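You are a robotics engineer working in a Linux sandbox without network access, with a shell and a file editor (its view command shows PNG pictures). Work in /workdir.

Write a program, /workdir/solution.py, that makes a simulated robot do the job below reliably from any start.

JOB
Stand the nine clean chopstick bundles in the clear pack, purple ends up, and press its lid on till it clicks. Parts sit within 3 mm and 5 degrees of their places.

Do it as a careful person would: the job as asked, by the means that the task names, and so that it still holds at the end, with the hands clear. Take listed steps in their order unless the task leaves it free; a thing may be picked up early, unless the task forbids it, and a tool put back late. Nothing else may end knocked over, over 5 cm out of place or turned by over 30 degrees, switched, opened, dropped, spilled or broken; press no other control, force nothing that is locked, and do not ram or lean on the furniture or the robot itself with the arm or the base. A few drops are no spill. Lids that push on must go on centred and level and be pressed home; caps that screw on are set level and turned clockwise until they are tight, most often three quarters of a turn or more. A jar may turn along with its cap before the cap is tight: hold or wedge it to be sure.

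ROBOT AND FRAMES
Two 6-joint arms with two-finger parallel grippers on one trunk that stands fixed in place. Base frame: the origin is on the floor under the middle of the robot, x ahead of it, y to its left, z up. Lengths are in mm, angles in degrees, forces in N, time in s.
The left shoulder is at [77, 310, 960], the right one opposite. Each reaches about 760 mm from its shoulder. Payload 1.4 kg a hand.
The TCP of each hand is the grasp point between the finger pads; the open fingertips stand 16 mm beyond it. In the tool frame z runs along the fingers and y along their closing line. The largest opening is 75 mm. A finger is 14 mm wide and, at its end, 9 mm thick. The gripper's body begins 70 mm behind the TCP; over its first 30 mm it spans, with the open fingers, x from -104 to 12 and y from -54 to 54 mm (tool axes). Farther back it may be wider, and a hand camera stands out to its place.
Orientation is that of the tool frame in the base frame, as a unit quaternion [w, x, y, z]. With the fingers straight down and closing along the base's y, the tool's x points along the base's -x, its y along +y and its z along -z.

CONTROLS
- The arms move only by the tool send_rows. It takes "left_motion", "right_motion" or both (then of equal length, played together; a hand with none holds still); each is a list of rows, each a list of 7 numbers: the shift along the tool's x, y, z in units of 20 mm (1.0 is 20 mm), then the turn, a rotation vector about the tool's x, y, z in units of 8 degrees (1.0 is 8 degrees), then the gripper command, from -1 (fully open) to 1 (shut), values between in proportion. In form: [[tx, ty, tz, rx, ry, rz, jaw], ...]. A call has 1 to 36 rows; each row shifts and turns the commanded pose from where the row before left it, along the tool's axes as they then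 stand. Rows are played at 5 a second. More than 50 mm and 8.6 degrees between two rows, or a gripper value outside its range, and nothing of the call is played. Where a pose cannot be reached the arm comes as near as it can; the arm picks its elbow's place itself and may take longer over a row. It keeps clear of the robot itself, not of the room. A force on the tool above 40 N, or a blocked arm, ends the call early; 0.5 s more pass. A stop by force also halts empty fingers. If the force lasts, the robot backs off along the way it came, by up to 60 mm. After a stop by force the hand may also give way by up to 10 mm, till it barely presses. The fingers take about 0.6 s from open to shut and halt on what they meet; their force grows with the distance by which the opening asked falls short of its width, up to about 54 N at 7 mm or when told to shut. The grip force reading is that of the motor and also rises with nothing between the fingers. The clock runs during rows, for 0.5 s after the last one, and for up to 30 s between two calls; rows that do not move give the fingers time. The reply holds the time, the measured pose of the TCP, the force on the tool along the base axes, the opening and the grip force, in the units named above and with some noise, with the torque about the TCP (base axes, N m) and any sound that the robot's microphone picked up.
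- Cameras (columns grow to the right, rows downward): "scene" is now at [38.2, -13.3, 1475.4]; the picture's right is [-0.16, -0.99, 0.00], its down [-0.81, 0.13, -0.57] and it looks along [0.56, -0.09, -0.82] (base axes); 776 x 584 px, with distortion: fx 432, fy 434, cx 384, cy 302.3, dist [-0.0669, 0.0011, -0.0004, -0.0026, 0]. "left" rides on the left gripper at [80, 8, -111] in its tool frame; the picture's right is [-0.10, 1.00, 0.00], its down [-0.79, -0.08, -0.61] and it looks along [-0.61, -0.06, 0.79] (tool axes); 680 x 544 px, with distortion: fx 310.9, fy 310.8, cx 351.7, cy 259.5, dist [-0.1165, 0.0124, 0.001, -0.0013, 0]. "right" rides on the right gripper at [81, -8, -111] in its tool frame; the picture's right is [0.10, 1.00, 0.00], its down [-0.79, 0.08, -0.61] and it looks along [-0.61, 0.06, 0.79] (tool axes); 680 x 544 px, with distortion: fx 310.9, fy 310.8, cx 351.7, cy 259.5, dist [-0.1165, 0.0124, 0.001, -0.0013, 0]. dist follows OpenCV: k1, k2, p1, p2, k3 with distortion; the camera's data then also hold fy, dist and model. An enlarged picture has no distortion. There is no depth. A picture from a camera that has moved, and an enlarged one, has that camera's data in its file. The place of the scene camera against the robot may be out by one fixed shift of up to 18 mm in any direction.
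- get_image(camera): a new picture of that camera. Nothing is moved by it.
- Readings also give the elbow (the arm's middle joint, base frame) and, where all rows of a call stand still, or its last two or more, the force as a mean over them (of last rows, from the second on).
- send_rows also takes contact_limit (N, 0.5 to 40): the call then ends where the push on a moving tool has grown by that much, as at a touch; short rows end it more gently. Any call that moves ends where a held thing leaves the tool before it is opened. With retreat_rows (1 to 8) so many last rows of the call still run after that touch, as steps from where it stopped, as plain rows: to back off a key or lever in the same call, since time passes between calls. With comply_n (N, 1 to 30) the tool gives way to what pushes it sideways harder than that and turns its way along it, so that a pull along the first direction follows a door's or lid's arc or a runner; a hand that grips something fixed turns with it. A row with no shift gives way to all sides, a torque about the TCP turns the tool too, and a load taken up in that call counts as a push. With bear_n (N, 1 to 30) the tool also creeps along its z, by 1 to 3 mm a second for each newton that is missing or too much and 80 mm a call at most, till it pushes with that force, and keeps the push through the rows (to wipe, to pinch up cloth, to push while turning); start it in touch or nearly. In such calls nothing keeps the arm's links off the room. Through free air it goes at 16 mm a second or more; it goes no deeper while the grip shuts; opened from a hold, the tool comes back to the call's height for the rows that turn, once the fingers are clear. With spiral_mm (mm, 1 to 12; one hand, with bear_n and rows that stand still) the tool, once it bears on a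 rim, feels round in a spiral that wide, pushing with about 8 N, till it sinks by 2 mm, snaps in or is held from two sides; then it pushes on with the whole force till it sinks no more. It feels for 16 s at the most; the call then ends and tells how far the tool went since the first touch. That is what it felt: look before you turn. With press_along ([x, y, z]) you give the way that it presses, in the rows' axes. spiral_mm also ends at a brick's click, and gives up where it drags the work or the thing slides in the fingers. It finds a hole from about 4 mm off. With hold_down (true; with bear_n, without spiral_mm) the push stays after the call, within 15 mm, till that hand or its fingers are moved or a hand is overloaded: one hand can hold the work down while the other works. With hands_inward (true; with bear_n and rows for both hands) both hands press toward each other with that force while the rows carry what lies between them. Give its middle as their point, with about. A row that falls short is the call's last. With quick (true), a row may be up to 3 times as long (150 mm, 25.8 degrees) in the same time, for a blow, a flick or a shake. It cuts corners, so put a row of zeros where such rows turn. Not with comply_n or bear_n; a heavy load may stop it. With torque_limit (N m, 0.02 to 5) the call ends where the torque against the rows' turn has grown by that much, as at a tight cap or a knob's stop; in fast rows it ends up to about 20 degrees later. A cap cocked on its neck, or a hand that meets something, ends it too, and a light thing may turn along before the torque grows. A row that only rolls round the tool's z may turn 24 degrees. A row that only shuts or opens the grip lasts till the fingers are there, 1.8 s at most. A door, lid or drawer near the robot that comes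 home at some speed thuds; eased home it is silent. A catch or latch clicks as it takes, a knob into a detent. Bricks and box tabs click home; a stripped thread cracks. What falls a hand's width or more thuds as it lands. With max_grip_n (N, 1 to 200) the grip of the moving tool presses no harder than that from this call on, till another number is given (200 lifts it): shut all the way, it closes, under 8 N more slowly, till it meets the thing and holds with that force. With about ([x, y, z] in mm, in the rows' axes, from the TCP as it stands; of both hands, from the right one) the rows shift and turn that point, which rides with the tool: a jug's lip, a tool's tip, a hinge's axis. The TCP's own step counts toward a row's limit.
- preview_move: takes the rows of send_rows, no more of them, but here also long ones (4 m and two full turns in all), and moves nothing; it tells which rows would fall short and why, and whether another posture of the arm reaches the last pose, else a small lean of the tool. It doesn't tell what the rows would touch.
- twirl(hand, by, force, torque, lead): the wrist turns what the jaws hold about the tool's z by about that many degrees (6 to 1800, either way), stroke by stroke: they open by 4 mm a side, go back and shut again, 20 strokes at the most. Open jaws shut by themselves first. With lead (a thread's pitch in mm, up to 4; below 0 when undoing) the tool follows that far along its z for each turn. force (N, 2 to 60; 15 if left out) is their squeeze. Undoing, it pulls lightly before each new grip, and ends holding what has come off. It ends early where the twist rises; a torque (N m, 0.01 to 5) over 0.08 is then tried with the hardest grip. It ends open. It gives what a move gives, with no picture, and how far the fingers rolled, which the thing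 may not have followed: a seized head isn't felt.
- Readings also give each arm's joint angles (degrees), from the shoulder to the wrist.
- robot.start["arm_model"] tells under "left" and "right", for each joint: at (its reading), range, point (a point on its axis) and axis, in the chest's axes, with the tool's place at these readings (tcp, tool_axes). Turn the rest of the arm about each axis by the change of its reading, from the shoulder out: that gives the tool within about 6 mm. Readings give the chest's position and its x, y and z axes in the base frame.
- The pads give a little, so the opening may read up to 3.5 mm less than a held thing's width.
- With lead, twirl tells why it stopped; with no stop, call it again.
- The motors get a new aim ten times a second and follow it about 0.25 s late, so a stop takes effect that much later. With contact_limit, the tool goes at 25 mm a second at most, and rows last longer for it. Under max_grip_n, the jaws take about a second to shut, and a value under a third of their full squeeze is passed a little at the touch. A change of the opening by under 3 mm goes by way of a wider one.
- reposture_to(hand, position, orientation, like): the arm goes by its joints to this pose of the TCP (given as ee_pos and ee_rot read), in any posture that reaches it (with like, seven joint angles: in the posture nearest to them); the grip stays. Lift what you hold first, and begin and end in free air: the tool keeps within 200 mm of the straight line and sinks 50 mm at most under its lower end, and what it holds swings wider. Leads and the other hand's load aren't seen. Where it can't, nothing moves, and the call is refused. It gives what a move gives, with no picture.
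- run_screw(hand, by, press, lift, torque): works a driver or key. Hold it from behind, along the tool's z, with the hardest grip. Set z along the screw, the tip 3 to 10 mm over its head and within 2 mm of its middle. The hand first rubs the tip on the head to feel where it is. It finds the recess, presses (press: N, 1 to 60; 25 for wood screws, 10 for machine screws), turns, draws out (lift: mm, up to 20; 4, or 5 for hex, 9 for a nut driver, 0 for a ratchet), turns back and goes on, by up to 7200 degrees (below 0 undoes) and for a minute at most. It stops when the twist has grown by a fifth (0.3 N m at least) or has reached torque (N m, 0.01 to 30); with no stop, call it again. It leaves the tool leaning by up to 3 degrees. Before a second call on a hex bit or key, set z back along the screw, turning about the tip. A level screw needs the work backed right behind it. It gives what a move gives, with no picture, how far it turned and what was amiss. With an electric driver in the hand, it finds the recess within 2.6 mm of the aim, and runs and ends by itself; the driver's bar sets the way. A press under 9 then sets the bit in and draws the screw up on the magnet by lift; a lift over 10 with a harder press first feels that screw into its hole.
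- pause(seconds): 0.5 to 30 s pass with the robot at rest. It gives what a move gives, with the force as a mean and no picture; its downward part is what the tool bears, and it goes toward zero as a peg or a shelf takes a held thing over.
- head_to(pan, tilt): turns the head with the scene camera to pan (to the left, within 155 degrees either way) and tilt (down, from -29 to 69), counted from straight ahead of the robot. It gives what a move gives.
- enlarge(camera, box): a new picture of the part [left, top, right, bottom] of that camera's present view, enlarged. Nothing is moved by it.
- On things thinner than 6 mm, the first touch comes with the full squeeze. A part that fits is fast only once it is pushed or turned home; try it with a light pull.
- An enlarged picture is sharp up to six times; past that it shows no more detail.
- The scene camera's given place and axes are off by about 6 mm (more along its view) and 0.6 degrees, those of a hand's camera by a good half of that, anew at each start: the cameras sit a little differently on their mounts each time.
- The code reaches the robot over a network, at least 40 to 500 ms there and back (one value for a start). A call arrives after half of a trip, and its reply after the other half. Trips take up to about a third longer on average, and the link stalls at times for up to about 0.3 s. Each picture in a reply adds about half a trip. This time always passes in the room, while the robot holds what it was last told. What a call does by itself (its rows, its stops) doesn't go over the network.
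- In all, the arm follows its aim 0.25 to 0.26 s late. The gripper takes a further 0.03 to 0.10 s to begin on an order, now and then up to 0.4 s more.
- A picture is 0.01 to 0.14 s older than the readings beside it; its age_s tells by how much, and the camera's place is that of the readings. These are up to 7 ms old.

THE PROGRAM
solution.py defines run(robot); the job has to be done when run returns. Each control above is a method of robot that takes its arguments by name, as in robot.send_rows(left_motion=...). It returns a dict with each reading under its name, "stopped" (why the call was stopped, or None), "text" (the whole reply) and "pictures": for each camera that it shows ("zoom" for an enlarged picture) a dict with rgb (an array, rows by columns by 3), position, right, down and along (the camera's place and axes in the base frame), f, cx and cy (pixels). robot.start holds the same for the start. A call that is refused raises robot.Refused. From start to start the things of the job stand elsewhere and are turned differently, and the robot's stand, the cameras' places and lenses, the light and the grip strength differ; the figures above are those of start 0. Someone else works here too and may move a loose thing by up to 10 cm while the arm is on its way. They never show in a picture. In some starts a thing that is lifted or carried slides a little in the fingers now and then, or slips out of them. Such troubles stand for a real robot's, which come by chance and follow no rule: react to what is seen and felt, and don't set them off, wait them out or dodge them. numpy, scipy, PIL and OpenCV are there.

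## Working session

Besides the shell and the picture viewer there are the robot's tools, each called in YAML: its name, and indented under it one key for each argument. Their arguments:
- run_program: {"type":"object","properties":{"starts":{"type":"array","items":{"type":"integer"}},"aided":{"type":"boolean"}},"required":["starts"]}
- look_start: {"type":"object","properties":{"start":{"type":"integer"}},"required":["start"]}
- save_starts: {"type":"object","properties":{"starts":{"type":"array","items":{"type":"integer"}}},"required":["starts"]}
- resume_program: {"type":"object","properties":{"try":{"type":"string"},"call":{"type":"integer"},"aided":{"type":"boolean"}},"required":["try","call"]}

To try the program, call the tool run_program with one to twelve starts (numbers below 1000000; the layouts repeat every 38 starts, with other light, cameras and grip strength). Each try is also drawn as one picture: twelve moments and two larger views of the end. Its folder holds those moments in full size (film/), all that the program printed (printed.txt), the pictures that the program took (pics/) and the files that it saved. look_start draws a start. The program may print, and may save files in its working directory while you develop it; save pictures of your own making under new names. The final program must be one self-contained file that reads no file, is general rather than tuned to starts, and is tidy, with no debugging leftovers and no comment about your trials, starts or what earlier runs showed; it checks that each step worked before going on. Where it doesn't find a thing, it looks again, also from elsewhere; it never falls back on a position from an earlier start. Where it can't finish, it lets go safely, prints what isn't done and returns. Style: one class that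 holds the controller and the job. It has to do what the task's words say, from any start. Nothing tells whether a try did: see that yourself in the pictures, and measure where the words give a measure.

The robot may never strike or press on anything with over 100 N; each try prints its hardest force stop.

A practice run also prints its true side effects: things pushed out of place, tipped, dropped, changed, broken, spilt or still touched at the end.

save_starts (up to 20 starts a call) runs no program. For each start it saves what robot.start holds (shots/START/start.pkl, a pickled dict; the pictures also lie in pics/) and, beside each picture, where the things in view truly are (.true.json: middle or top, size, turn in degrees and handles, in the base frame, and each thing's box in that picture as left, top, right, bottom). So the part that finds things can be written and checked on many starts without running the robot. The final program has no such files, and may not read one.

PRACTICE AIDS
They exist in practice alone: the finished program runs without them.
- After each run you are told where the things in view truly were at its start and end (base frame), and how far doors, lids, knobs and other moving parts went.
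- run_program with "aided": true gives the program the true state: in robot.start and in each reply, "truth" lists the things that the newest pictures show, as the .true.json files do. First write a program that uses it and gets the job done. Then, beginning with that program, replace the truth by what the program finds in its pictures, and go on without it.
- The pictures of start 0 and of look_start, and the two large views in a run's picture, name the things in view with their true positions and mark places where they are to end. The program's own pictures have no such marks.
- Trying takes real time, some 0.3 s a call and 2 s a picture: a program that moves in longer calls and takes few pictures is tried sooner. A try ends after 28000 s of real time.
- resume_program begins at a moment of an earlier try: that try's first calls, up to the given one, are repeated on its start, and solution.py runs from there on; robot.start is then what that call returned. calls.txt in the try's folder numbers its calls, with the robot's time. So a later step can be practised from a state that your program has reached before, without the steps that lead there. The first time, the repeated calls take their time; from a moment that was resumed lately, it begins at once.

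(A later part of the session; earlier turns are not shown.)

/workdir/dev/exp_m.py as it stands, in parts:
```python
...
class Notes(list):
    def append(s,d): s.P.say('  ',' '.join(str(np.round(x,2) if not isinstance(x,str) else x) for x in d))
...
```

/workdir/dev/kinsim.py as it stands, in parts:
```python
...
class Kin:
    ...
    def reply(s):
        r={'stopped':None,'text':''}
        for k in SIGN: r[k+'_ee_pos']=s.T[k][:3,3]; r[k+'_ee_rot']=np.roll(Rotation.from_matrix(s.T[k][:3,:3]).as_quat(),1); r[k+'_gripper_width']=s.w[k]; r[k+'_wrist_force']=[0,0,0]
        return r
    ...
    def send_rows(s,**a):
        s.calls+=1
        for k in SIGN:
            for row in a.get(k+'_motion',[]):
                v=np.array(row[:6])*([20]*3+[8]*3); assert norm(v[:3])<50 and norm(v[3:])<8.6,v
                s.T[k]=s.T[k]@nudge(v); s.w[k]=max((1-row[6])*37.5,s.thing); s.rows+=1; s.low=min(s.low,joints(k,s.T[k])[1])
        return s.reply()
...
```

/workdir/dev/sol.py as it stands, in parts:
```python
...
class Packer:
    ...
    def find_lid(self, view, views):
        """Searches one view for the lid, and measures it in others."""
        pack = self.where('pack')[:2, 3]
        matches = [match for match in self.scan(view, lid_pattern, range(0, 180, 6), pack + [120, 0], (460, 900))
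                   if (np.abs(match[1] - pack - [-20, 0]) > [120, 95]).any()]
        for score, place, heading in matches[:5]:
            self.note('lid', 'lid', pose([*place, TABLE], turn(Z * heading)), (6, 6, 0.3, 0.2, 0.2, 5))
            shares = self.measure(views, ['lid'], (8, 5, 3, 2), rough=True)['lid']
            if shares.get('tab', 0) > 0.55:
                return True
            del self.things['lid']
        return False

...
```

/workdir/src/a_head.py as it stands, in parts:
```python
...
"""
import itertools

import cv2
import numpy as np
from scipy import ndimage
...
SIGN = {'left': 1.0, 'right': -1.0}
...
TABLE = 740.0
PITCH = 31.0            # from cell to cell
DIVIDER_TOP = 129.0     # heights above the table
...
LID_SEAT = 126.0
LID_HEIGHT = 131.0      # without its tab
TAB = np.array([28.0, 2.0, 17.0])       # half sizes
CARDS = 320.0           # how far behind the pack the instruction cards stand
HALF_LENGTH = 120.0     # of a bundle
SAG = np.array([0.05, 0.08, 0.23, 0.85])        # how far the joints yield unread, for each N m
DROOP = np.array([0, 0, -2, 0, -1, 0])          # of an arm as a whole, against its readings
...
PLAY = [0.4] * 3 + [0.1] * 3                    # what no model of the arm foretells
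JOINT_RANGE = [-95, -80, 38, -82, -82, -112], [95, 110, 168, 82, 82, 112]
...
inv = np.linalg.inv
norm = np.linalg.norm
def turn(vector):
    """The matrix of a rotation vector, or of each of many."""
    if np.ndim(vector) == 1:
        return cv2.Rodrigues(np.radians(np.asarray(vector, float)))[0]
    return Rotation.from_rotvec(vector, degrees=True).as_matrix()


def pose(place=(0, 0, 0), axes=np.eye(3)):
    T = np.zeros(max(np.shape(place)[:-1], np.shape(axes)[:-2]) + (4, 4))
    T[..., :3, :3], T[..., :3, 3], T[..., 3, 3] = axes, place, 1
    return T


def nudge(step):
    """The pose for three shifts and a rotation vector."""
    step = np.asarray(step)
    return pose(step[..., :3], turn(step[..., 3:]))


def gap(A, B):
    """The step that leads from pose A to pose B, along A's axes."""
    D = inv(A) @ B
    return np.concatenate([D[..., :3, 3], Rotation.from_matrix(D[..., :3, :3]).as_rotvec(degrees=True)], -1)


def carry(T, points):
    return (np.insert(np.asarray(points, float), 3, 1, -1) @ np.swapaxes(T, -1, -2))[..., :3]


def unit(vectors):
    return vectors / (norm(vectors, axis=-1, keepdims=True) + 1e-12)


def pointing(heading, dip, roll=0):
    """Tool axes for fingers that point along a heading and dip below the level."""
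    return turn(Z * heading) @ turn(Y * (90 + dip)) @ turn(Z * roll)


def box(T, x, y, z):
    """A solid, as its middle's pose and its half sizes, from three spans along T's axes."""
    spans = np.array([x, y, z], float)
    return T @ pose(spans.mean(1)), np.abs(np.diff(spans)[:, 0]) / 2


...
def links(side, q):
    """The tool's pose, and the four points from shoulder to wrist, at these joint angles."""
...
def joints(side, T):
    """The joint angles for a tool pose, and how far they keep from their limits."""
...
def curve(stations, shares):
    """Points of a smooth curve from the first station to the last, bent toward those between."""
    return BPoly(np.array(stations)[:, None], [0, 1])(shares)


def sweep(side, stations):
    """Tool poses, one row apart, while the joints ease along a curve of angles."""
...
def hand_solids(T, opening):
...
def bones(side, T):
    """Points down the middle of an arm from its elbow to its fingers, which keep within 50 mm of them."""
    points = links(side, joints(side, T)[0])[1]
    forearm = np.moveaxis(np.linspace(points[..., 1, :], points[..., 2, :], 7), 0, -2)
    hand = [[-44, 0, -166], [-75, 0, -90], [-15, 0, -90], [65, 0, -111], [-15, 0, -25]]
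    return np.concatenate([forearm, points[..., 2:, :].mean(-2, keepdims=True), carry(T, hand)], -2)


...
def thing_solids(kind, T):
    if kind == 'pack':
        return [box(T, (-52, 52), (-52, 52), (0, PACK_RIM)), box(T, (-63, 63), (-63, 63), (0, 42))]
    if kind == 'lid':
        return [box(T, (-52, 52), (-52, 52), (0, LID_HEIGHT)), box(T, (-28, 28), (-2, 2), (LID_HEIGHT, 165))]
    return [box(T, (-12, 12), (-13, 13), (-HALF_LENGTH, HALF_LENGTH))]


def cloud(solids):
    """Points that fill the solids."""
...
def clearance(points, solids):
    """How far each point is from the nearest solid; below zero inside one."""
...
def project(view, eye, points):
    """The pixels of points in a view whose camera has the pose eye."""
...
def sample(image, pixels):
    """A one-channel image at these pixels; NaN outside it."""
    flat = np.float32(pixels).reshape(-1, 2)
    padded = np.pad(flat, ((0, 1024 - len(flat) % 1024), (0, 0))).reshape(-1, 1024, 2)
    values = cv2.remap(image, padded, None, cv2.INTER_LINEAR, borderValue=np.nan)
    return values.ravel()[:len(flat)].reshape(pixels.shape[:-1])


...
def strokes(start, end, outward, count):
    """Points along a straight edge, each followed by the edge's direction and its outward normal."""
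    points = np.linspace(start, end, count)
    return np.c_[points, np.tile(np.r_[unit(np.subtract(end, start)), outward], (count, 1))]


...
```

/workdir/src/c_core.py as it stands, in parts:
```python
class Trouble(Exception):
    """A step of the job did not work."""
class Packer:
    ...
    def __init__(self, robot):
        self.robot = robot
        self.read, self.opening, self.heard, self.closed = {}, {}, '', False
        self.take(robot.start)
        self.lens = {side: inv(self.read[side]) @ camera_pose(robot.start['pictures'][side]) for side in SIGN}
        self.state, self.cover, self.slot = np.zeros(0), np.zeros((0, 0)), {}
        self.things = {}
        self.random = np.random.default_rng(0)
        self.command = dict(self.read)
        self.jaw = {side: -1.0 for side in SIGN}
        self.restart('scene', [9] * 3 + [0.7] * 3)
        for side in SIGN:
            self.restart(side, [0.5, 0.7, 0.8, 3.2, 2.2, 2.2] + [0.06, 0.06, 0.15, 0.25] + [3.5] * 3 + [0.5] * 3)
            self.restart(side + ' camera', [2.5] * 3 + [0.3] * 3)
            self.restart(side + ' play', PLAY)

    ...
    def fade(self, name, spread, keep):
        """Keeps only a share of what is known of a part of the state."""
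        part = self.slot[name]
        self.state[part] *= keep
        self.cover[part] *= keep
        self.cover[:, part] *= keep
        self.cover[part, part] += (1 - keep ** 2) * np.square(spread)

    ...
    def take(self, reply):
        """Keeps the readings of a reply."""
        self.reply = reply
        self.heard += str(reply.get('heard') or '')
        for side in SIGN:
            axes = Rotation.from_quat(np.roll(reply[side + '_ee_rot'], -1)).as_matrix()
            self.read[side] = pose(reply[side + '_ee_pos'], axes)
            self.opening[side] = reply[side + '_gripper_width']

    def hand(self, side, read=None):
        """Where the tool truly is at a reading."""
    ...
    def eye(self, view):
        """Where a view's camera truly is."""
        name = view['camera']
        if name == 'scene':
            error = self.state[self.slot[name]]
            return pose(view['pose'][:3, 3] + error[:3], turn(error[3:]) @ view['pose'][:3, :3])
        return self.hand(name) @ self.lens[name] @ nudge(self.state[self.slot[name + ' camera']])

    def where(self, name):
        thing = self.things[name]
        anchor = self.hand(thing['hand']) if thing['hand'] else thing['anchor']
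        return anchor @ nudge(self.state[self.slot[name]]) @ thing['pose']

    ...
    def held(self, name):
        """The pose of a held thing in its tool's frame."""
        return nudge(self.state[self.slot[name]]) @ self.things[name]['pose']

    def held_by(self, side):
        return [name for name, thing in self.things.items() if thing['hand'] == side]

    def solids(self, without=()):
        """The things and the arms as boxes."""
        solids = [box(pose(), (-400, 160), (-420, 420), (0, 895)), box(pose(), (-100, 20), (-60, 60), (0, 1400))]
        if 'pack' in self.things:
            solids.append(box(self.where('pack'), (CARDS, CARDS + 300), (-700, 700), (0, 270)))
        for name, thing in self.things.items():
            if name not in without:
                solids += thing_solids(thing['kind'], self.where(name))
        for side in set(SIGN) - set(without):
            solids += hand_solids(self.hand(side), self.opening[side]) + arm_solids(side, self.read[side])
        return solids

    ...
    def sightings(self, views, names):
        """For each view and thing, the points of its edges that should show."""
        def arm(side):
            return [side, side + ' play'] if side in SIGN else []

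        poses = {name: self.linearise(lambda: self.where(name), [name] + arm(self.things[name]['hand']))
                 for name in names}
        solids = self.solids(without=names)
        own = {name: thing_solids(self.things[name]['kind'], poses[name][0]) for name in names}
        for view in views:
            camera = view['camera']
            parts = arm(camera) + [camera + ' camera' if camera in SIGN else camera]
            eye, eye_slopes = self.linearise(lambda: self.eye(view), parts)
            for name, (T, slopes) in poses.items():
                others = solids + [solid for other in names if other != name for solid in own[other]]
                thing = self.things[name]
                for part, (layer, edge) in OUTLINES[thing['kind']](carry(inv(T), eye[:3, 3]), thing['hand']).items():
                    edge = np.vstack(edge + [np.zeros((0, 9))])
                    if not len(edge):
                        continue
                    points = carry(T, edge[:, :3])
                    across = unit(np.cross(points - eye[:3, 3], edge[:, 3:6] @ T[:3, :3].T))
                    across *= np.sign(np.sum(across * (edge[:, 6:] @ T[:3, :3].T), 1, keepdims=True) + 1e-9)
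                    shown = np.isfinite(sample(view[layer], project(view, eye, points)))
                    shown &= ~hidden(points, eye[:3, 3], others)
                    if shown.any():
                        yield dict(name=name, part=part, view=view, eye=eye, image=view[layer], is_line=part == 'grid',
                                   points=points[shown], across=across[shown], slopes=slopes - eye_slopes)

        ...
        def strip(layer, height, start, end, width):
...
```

View /workdir/pics/m.png

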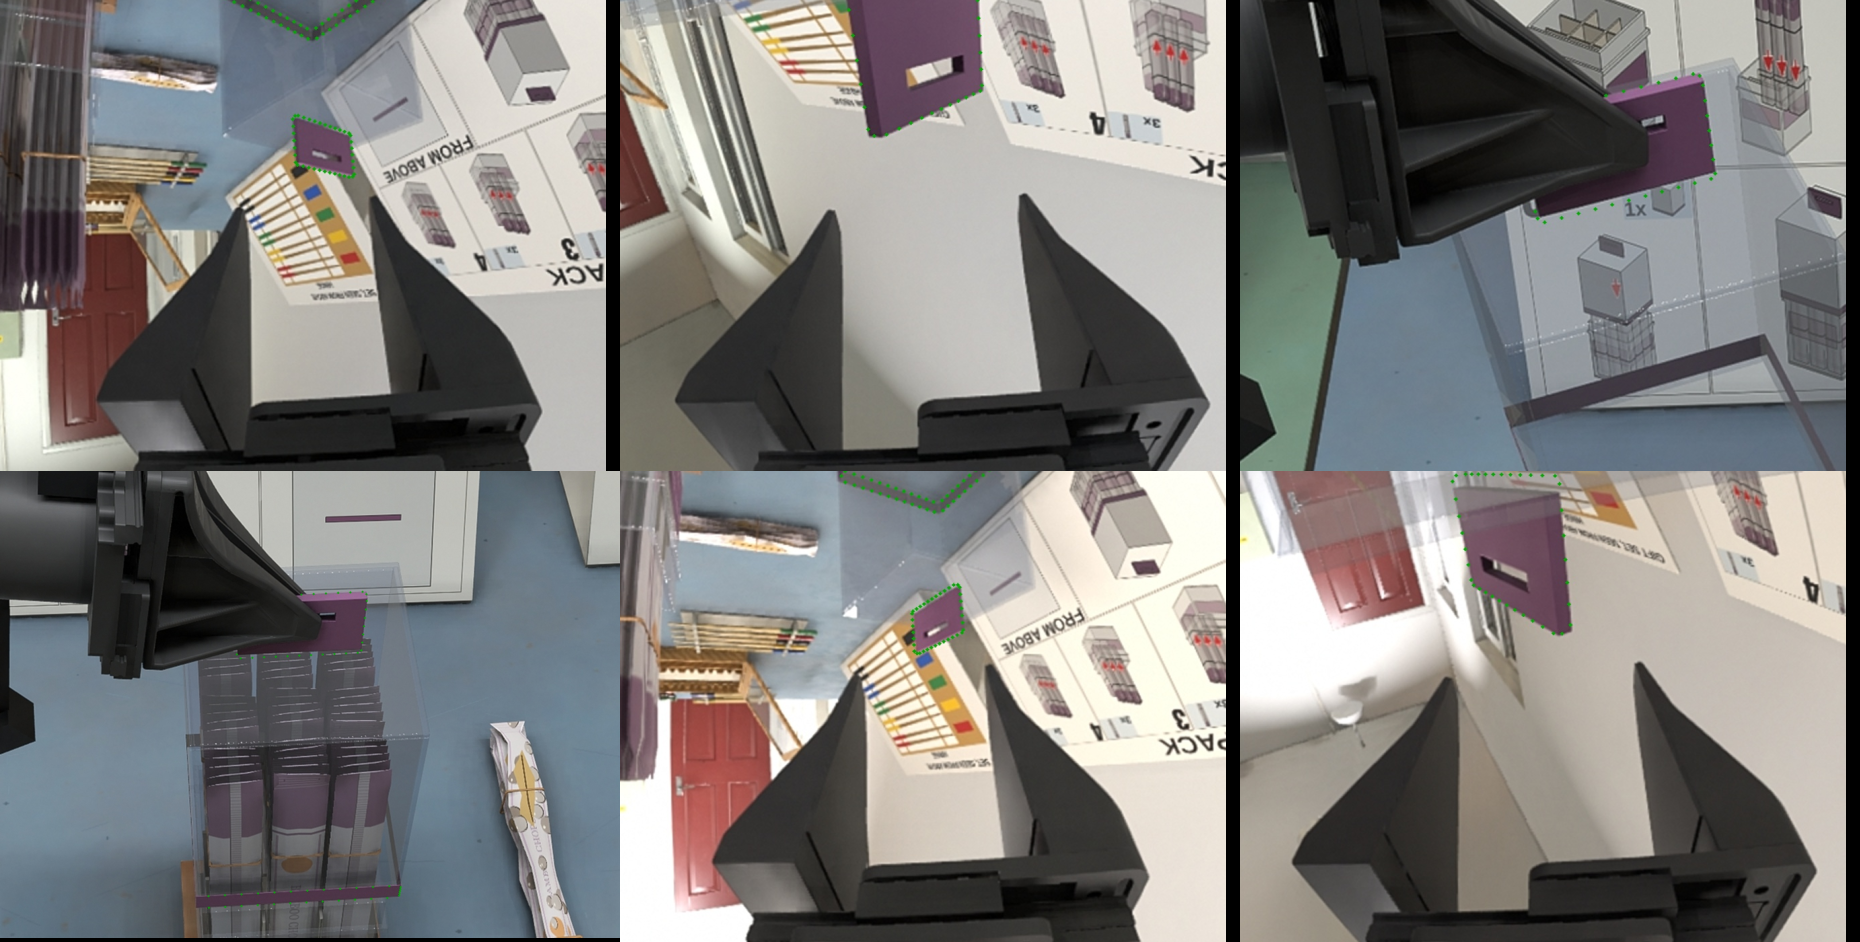

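```bash
cd /workdir; python3 - <<'E'
p='src/a_head.py'; s=open(p).read()
s=s.replace("LID_HEIGHT = 131.0      # without its tab\nTAB = np.array([28.0, 2.0, 17.0])","LID_HEIGHT = 132.5      # without its tab\nTAB = np.array([28.0, 2.0, 16.2])")
s=s.replace("""CARDS = 320.0           # how far behind the pack the instruction cards stand
""","""CARDS = 320.0           # how far behind the pack the instruction cards stand
FRONT = 135.0           # how far before it the table ends
""")
s=s.replace("import itertools\n\n","import itertools\nfrom functools import partial\n\n")
open(p,'w').write(s)
E
cat > src/b_edges.py <<'E'
def pack_outlines(eye, thing):
    """Like the other outlines: for each part, the layer in which its edges show from this eye, and these edges."""
    lines = [strokes(a * 44 + b * offset + Z * DIVIDER_TOP, -a * 44 + b * offset + Z * DIVIDER_TOP, b, 18)
             for a, b in ((X, Y), (Y, X)) for offset in (-PITCH / 2, PITCH / 2)]
    return {'grid': ('bright', lines)}


def lid_outlines(eye, thing):
    middle, tab, near, far, corners = Z * (LID_HEIGHT + TAB[2]), [], [], [], []
    for a, b in itertools.combinations([X, -X, Y, -Y, Z, -Z], 2):
        if a @ b == 0 and (a @ (eye - middle - a * TAB) > 0) != (b @ (eye - middle - b * TAB) > 0):
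            edge, along = middle + (a + b) * TAB, np.cross(a, b) * (TAB - 1.5)
            tab.append(strokes(edge - along, edge + along, a + b, int(norm(along) / 2.5) + 1))
    for out, along in ((X, Y), (-X, Y), (Y, X), (-Y, X)):
        facing = out @ eye > 52
        for height, way in ((0.3, -1), (11.5, 1)):
            if abs(out @ unit(eye - out * 52)) > 0.25:
                (near if facing else far).append(
                    strokes(out * 52 + along * 46 + Z * height, out * 52 - along * 46 + Z * height, Z * way, 12))
        if facing and abs(along @ eye) < out @ eye:
            corners += [strokes(out * 52 + way * 52 + Z * 2, out * 52 + way * 52 + Z * 10, way, 5)
                        for way in (along, -along) if way @ eye < 52]
    return {'tab': ('purple', tab), 'corners': ('dark', corners), 'near rim': ('dark', near),
            'far rim': ('warm', [] if thing['hand'] else far)}


def bundle_outlines(eye, thing):
    corners = np.array([[x, y, 0] for x, y in itertools.product((-1, 1), (-1, 1))])
    corners = np.vstack([corners * [10, 13.1, 0], corners * [12.3, 8, 0]])
    bearing = np.cross(unit(corners - eye * [1, 1, 0]), unit(-eye * [1, 1, 0]))[:, 2]
    rims = corners[[bearing.argmin(), bearing.argmax()]]
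    face, facing = 10 * np.sign(eye[0]), abs(eye[0]) > 0.8 * abs(eye[1])

    def silhouette(first, last, count):
        return [strokes(rim + Z * first, rim + Z * last, unit(rim - rims.mean(0)), count) for rim in rims]

    def end(way, face):
        return [strokes([face, -9, 120.3 * way], [face, 9, 120.3 * way], Z * way, 8)] * int(facing)

    flank = 12.5 * np.sign(eye[1])
    cuff = [strokes([12.3 * np.sign(eye[0]), -9, 80], [12.3 * np.sign(eye[0]), 9, 80], -Z, 8) if facing
            else strokes([-10, flank, 80], [10, flank, 80], -Z, 8)]
    if thing['hand']:
        return {'band': ('purple', silhouette(84, 112, 10)), 'cuff': ('purple', cuff),
                'top': ('purple', end(1, face if eye[2] < HALF_LENGTH else -face)),
                'body': ('warm', silhouette(-112, -10, 24) * int(eye[2] > 300)),
                'foot': ('warm', end(-1, face) * int(eye[2] > 300))}
    if thing.get('stray'):
        return {'band': ('purple', silhouette(86, 114, 5)), 'cuff': ('purple', cuff),
                'sides': ('warm', silhouette(-114, 72, 28))}
    sides = [strokes([face, 13.1 * way, -114], [face, 13.1 * way, 72], Y * way, 28) for way in (1, -1)
             if facing and eye[1] * way - 13 < 0.03 * abs(eye[0])]
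    return {'band': ('purple', silhouette(86, 114, 5)), 'sides': ('bright', sides),
            'ends': ('bright', end(1, face) + end(-1, face))}


OUTLINES = {'pack': pack_outlines, 'lid': lid_outlines, 'bundle': bundle_outlines}


def bundle_pattern(strip):
    """A bright bar with dark flanks and ends."""
    body = [strip('bright', 22, (a, 0), (a + 100, 0), 18) for a in (-110, 10)]
    flanks = [strip('bright', 22, (-105, 19 * s), (105, 19 * s), 6) for s in (1, -1)]
    ends = [strip('bright', 22, (126 * s, 0), (134 * s, 0), 12) for s in (1, -1)]
    return np.mean(body, 0) - 0.7 * np.max(flanks, 0) - 0.3 * np.mean(ends, 0)


def pack_pattern(strip):
    """Four thin bright dividers, crossed, behind a wooden bar."""
    lines = []
    for a, b in (np.eye(2), np.eye(2)[::-1]):
        for offset in (-PITCH / 2, PITCH / 2):
            on, *beside = (strip('bright', DIVIDER_TOP, a * 42 + b * (offset + d), -a * 42 + b * (offset + d), 2)
                           for d in (0, -5, 5))
            lines.append(on - np.max(beside, 0))
    return np.min(lines, 0) + np.mean(lines, 0) + 0.2 * strip('wood', 30, (-58, -55), (-58, 55), 10)


def rings(radius, *heights):
    return np.array([turn(Z * angle) @ [radius, 0, height] for height in heights for angle in range(0, 360, 60)])


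def square(height):
    return np.array([turn(Z * angle) @ [52, y, height] for angle in range(0, 360, 90) for y in range(-45, 46, 15)])


def plate(xs, heights):
    return np.array([[x, 0, LID_HEIGHT + height] for x in xs for height in heights])


# Points of a thing, with how much it speaks for the thing if they look purple or show the bare table.
MARKS = {'bundle': [('purple', 1, rings(9, 85, 100, 115)), ('purple', -0.5, rings(7, 55, 72)),
                    ('purple', -0.25, rings(7, 132)), ('table', -2, rings(9, *range(-115, 116, 23))),
                    ('table', 0.7, rings(21, *range(-100, 101, 40))), ('table', 0.2, rings(6, -134, 134))],
         'lid': [('purple', 0.35, plate((-24, -16, 16, 24), (3, 11, 20, 29))),
                 ('table', -0.35, plate((-24, -16, 16, 24), (3, 11, 20, 29))),
                 ('purple', -0.35, np.vstack([plate((-38, 38), (4, 16, 28)), plate((-20, 0, 20), (-11, 43))])),
                 ('purple', 1, square(6)), ('purple', -0.5, square(22)), ('purple', -0.5, square(-10)),
                 ('table', -0.3, square(6)), ('table', 0.15, square(22)), ('table', 0.15, square(-10))]}


def purple_part(kind, T):
    """The solid that holds a thing's purple label, tab or end."""
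    if kind == 'pack':
        return box(T, (-54, 54), (-54, 54), (40, 120))
    if kind == 'lid':
        return box(T, (-30, 30), (-5, 5), (129, 168))
    return box(T, (-15, 15), (-15, 15), (76, 124))


def attitudes(kind):
    """The ways in which a thing may have come to rest."""
    dips, step, rolls = (range(-90, 61, 6), 6, [0]) if kind == 'bundle' else (
        (-90, -78, -66, -15, 0, 15), 10, range(0, 180, 10))
    return [pointing(heading, dip, roll) for dip in dips for roll in rolls
            for heading in np.arange(0, 360, step / max(np.cos(np.radians(dip)), 0.01))]


def evidence(views, layer, points):
    """A layer's mean over the views in which the points show; less if these are few."""
    values = np.array([sample(view[layer], project(view, view['eye'], points)) for view in views])
    return np.nansum(values, 0) / (1 + np.isfinite(values).sum(0, dtype=np.float32))


def blank(views, solid, value):
    """Paints out the purple that a known solid accounts for."""
    for view in views:
        cv2.fillConvexPoly(view['purple'], cv2.convexHull(np.int32(project(view, view['eye'], cloud([solid])))), value)


def tab_grip(heading, dip):
    """The pose, in the lid's frame, of a tool that holds the tab."""
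    return pose(Z * (LID_HEIGHT + 18.5), pointing(heading, dip))


def lying(place, heading):
    """The pose of a bundle that lies flat on the table, its purple end along the heading."""
    return pose([*place[:2], TABLE + 12.5], turn(Z * heading) @ np.c_[Z, -Y, X])


E
python3 - <<'E'
p='/workdir/src/c_core.py'; s=open(p).read()
s=s.replace("""        self.read, self.opening, self.heard, self.closed = {}, {}, '', False
""","""        self.read, self.opening, self.clicked, self.closed = {}, {}, False, False
        self.setbacks, self.searching = 0, False
""")
s=s.replace("        self.heard += str(reply.get('heard') or '')\n","        self.clicked |= any(sound in str(reply.get('heard')) for sound in ('snap', 'click'))\n")
s=s.replace("""        return self.hand(name) @ self.lens[name] @ nudge(self.state[self.slot[name + ' camera']])
""","""        tool = self.hand(name, view['pose'] @ inv(self.lens[name]))
        return tool @ self.lens[name] @ nudge(self.state[self.slot[name + ' camera']])
""")
s=s.replace("""    def held_by(self, side):
        return [name for name, thing in self.things.items() if thing['hand'] == side]
""","""    def held_by(self, *sides):
        return [name for name, thing in self.things.items() if thing['hand'] in sides]

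    def named(self, *kinds):
        return [name for name, thing in self.things.items() if thing['kind'] in kinds]

    def resting(self):
        return [name for name in self.named(*OUTLINES) if not self.things[name]['hand']]
""")
s=s.replace("""        \"\"\"The things and the arms as boxes.\"\"\"
""","""        \"\"\"The things and the arms as boxes; during a search also the space in which a lost thing may be.\"\"\"
""")
s=s.replace("""            solids.append(box(self.where('pack'), (CARDS, CARDS + 300), (-700, 700), (0, 270)))
""","""            pack = self.where('pack')
            solids.append(box(pack, (CARDS, CARDS + 300), (-700, 700), (0, 270)))
            if self.searching and 'lost' not in without:
                solids += [box(pack, (-min(r, FRONT), r), (-r, r), (0, top))
                           for r, top in ((CARDS, 150), (120, 240), (60, 410))]
""")
s=s.replace("        solids = self.solids(without=names)\n","        solids = self.solids(without=[*names, 'lost'])\n")
s=s.replace("carry(inv(T), eye[:3, 3]), thing['hand']).items()","carry(inv(T), eye[:3, 3]), thing).items()")
open(p,'w').write(s)
E
cat > src/d_move.py <<'E'

    # ------------------------------------------------------------------ moving

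    def aim(self, side, goal):
        """The reading at which the tool truly is at the goal."""
        read = goal
        for _ in range(3):
            read = goal @ inv(self.hand(side, read)) @ read
        return read

    def play(self, side, path, may_stop=False):
        """Sends a hand's command through these poses, and checks that it still has what it held."""
        before = self.read[side]
        for first in range(0, len(path), 36):
            poses = np.array([self.command[side], *path[first:first + 36]])
            steps = gap(poses[:-1], poses[1:]) / ([20] * 3 + [8] * 3)
            self.take(self.robot.send_rows(**{side + '_motion': np.insert(steps, 6, self.jaw[side], 1).tolist()}))
            short = self.reply['stopped'] or 'out of reach' in self.reply['text']
            self.command[side] = self.read[side] if short else poses[-1]
            if short:
                break
        moved = norm(gap(before, self.read[side]) / ([200] * 3 + [40] * 3))
        self.fade(side + ' play', PLAY, np.exp(-moved - 0.05))
        for name in self.held_by(*SIGN):
            holder = self.things[name]['hand']
            if self.opening[holder] < EMPTY or holder == side and 'left the tool' in str(self.reply['stopped']):
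                raise Trouble('the %s slipped out of the fingers' % self.things.pop(name)['kind'])
        if self.reply['stopped'] and not may_stop:
            raise Trouble('a move was ' + self.reply['stopped'])

    def glide(self, side, command, step, **options):
        """Takes the command to another along a straight line."""
        change = gap(self.command[side], command)
        count = int(max(norm(change[:3]) / step, norm(change[3:]) / min(step / 3, 7))) + 1
        self.play(side, self.command[side] @ nudge(np.linspace(0, change, count + 1)[1:]), **options)

    def shift(self, side, vector, step=10, **options):
        self.glide(side, pose(vector) @ self.command[side], step, **options)

    def straight(self, side, goal, step=25, **options):
        """Moves the tool straight to a goal, keeping the offset by which the command has to lead it."""
        self.glide(side, self.aim(side, goal) @ inv(self.read[side]) @ self.command[side], step, **options)

    def settle(self, side, goal, within=1.5, tries=3):
        for _ in range(tries):
            error = gap(self.hand(side), goal)
            if norm(error[:3]) < within and norm(error[3:]) < within:
                return
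            self.straight(side, goal)

    def room(self, side, without=(), opening=None):
        """A function that tells how far this arm and its load keep from all else, with the tool at a pose."""
        load = [name for name in self.held_by(side) if name not in without]
        points = hand_solids(pose(), self.opening[side] if opening is None else opening)
        for name in load:
            points += thing_solids(self.things[name]['kind'], self.held(name))
        points, others = cloud(points), self.solids(without=[side, *load, *without])

        def room(T):
            body = carry(T, points)
            return min(clearance(body, others).min(), clearance(bones(side, T)[:9], others).min() - 50,
                       body[:, 2].min() - TABLE + 12)
        return room

    def peril(self, places):
        """How badly a thing would land from these places: from high up, near the table's edges or on the pack."""
        x, y, z = np.moveaxis(places - self.where('pack')[:3, 3], -1, 0)
        return z / 150 + np.maximum([(40 - x) / 30, (np.abs(y) - 230) / 40, (170 - np.hypot(x, y)) / 60], 0).sum(0)

    def route(self, side, goal, tries=300):
        """The joint angles that bend the arm's way to a pose so that it is free and short, or None."""
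        room, start = self.room(side), self.hand(side)
        first, (last, margin) = joints(side, start)[0], joints(side, goal)
        wanted = min(30, room(start) - 4, room(goal) - 4)
        load = [self.held(name) for name in self.held_by(side)]
        for spread, slack in ((20, 0), (40, 0), (40, 0.2), (60, 0.2), (40, 0.4), (60, 0.4)) if margin > 0 else ():
            ways = np.repeat(np.linspace(first, last, 4)[:, None], tries, 1)
            noise = self.random.normal(size=(2, tries, 6)) * np.linspace(0, spread, tries)[:, None]
            ways[1:3] = np.clip(ways[1:3] + noise, *JOINT_RANGE)
            angles = curve(ways, np.linspace(0, 1, 9))
            tools = links(side, angles.reshape(-1, 6))[0].reshape(9, tries, 4, 4)
            places = (tools @ (load + [pose()])[0])[..., :3, 3]
            steps = norm(np.diff(places, axis=0), axis=2) + norm(np.diff(angles, axis=0), axis=2)
            costs = np.sum(steps * (1 + len(load) * self.peril((places[1:] + places[:-1]) / 2)), 0)
            for way in ways.swapaxes(0, 1)[costs.argsort()]:
                if all(room(T) > wanted - slack * abs(wanted) for T in self.random.permutation(sweep(side, way))):
                    return way[1:3]
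        return None

    def travel(self, side, goal, bends=None):
        """Takes the arm to a pose through free air, and lets it come to rest."""
        bends = self.route(side, goal) if bends is None else bends
        if bends is None:
            raise Trouble('the %s arm finds no free way' % side)
        first, last = (joints(side, T)[0] for T in (self.command[side], self.aim(side, goal)))
        path = sweep(side, [first, *bends, last])
        self.play(side, path + path[-1:] * 2)
        if norm(gap(self.hand(side), goal)[:3]) > 30:
            raise Trouble('the %s arm fell short' % side)

    def grip(self, side, opening):
        """Sets the fingers' opening; 0 shuts them on what is between them."""
        self.jaw[side] = float(1 - min(opening, 75) / 37.5)
        self.play(side, [self.command[side]] * 3)

    @staticmethod
    def parking(side):
        return pose([250, 480 * SIGN[side], 1030], pointing(35 * SIGN[side], 70))

    def park(self, side):
        if norm(gap(self.hand(side), self.parking(side))[:3]) > 40:
            self.travel(side, self.parking(side))
E
sed -i 's/^HALF_LENGTH = 120.0     # of a bundle/HALF_LENGTH = 120.0     # of a bundle\nEMPTY = 1.3             # shut fingers that read less than this hold nothing/' src/a_head.py
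```

```text
(no output)
```

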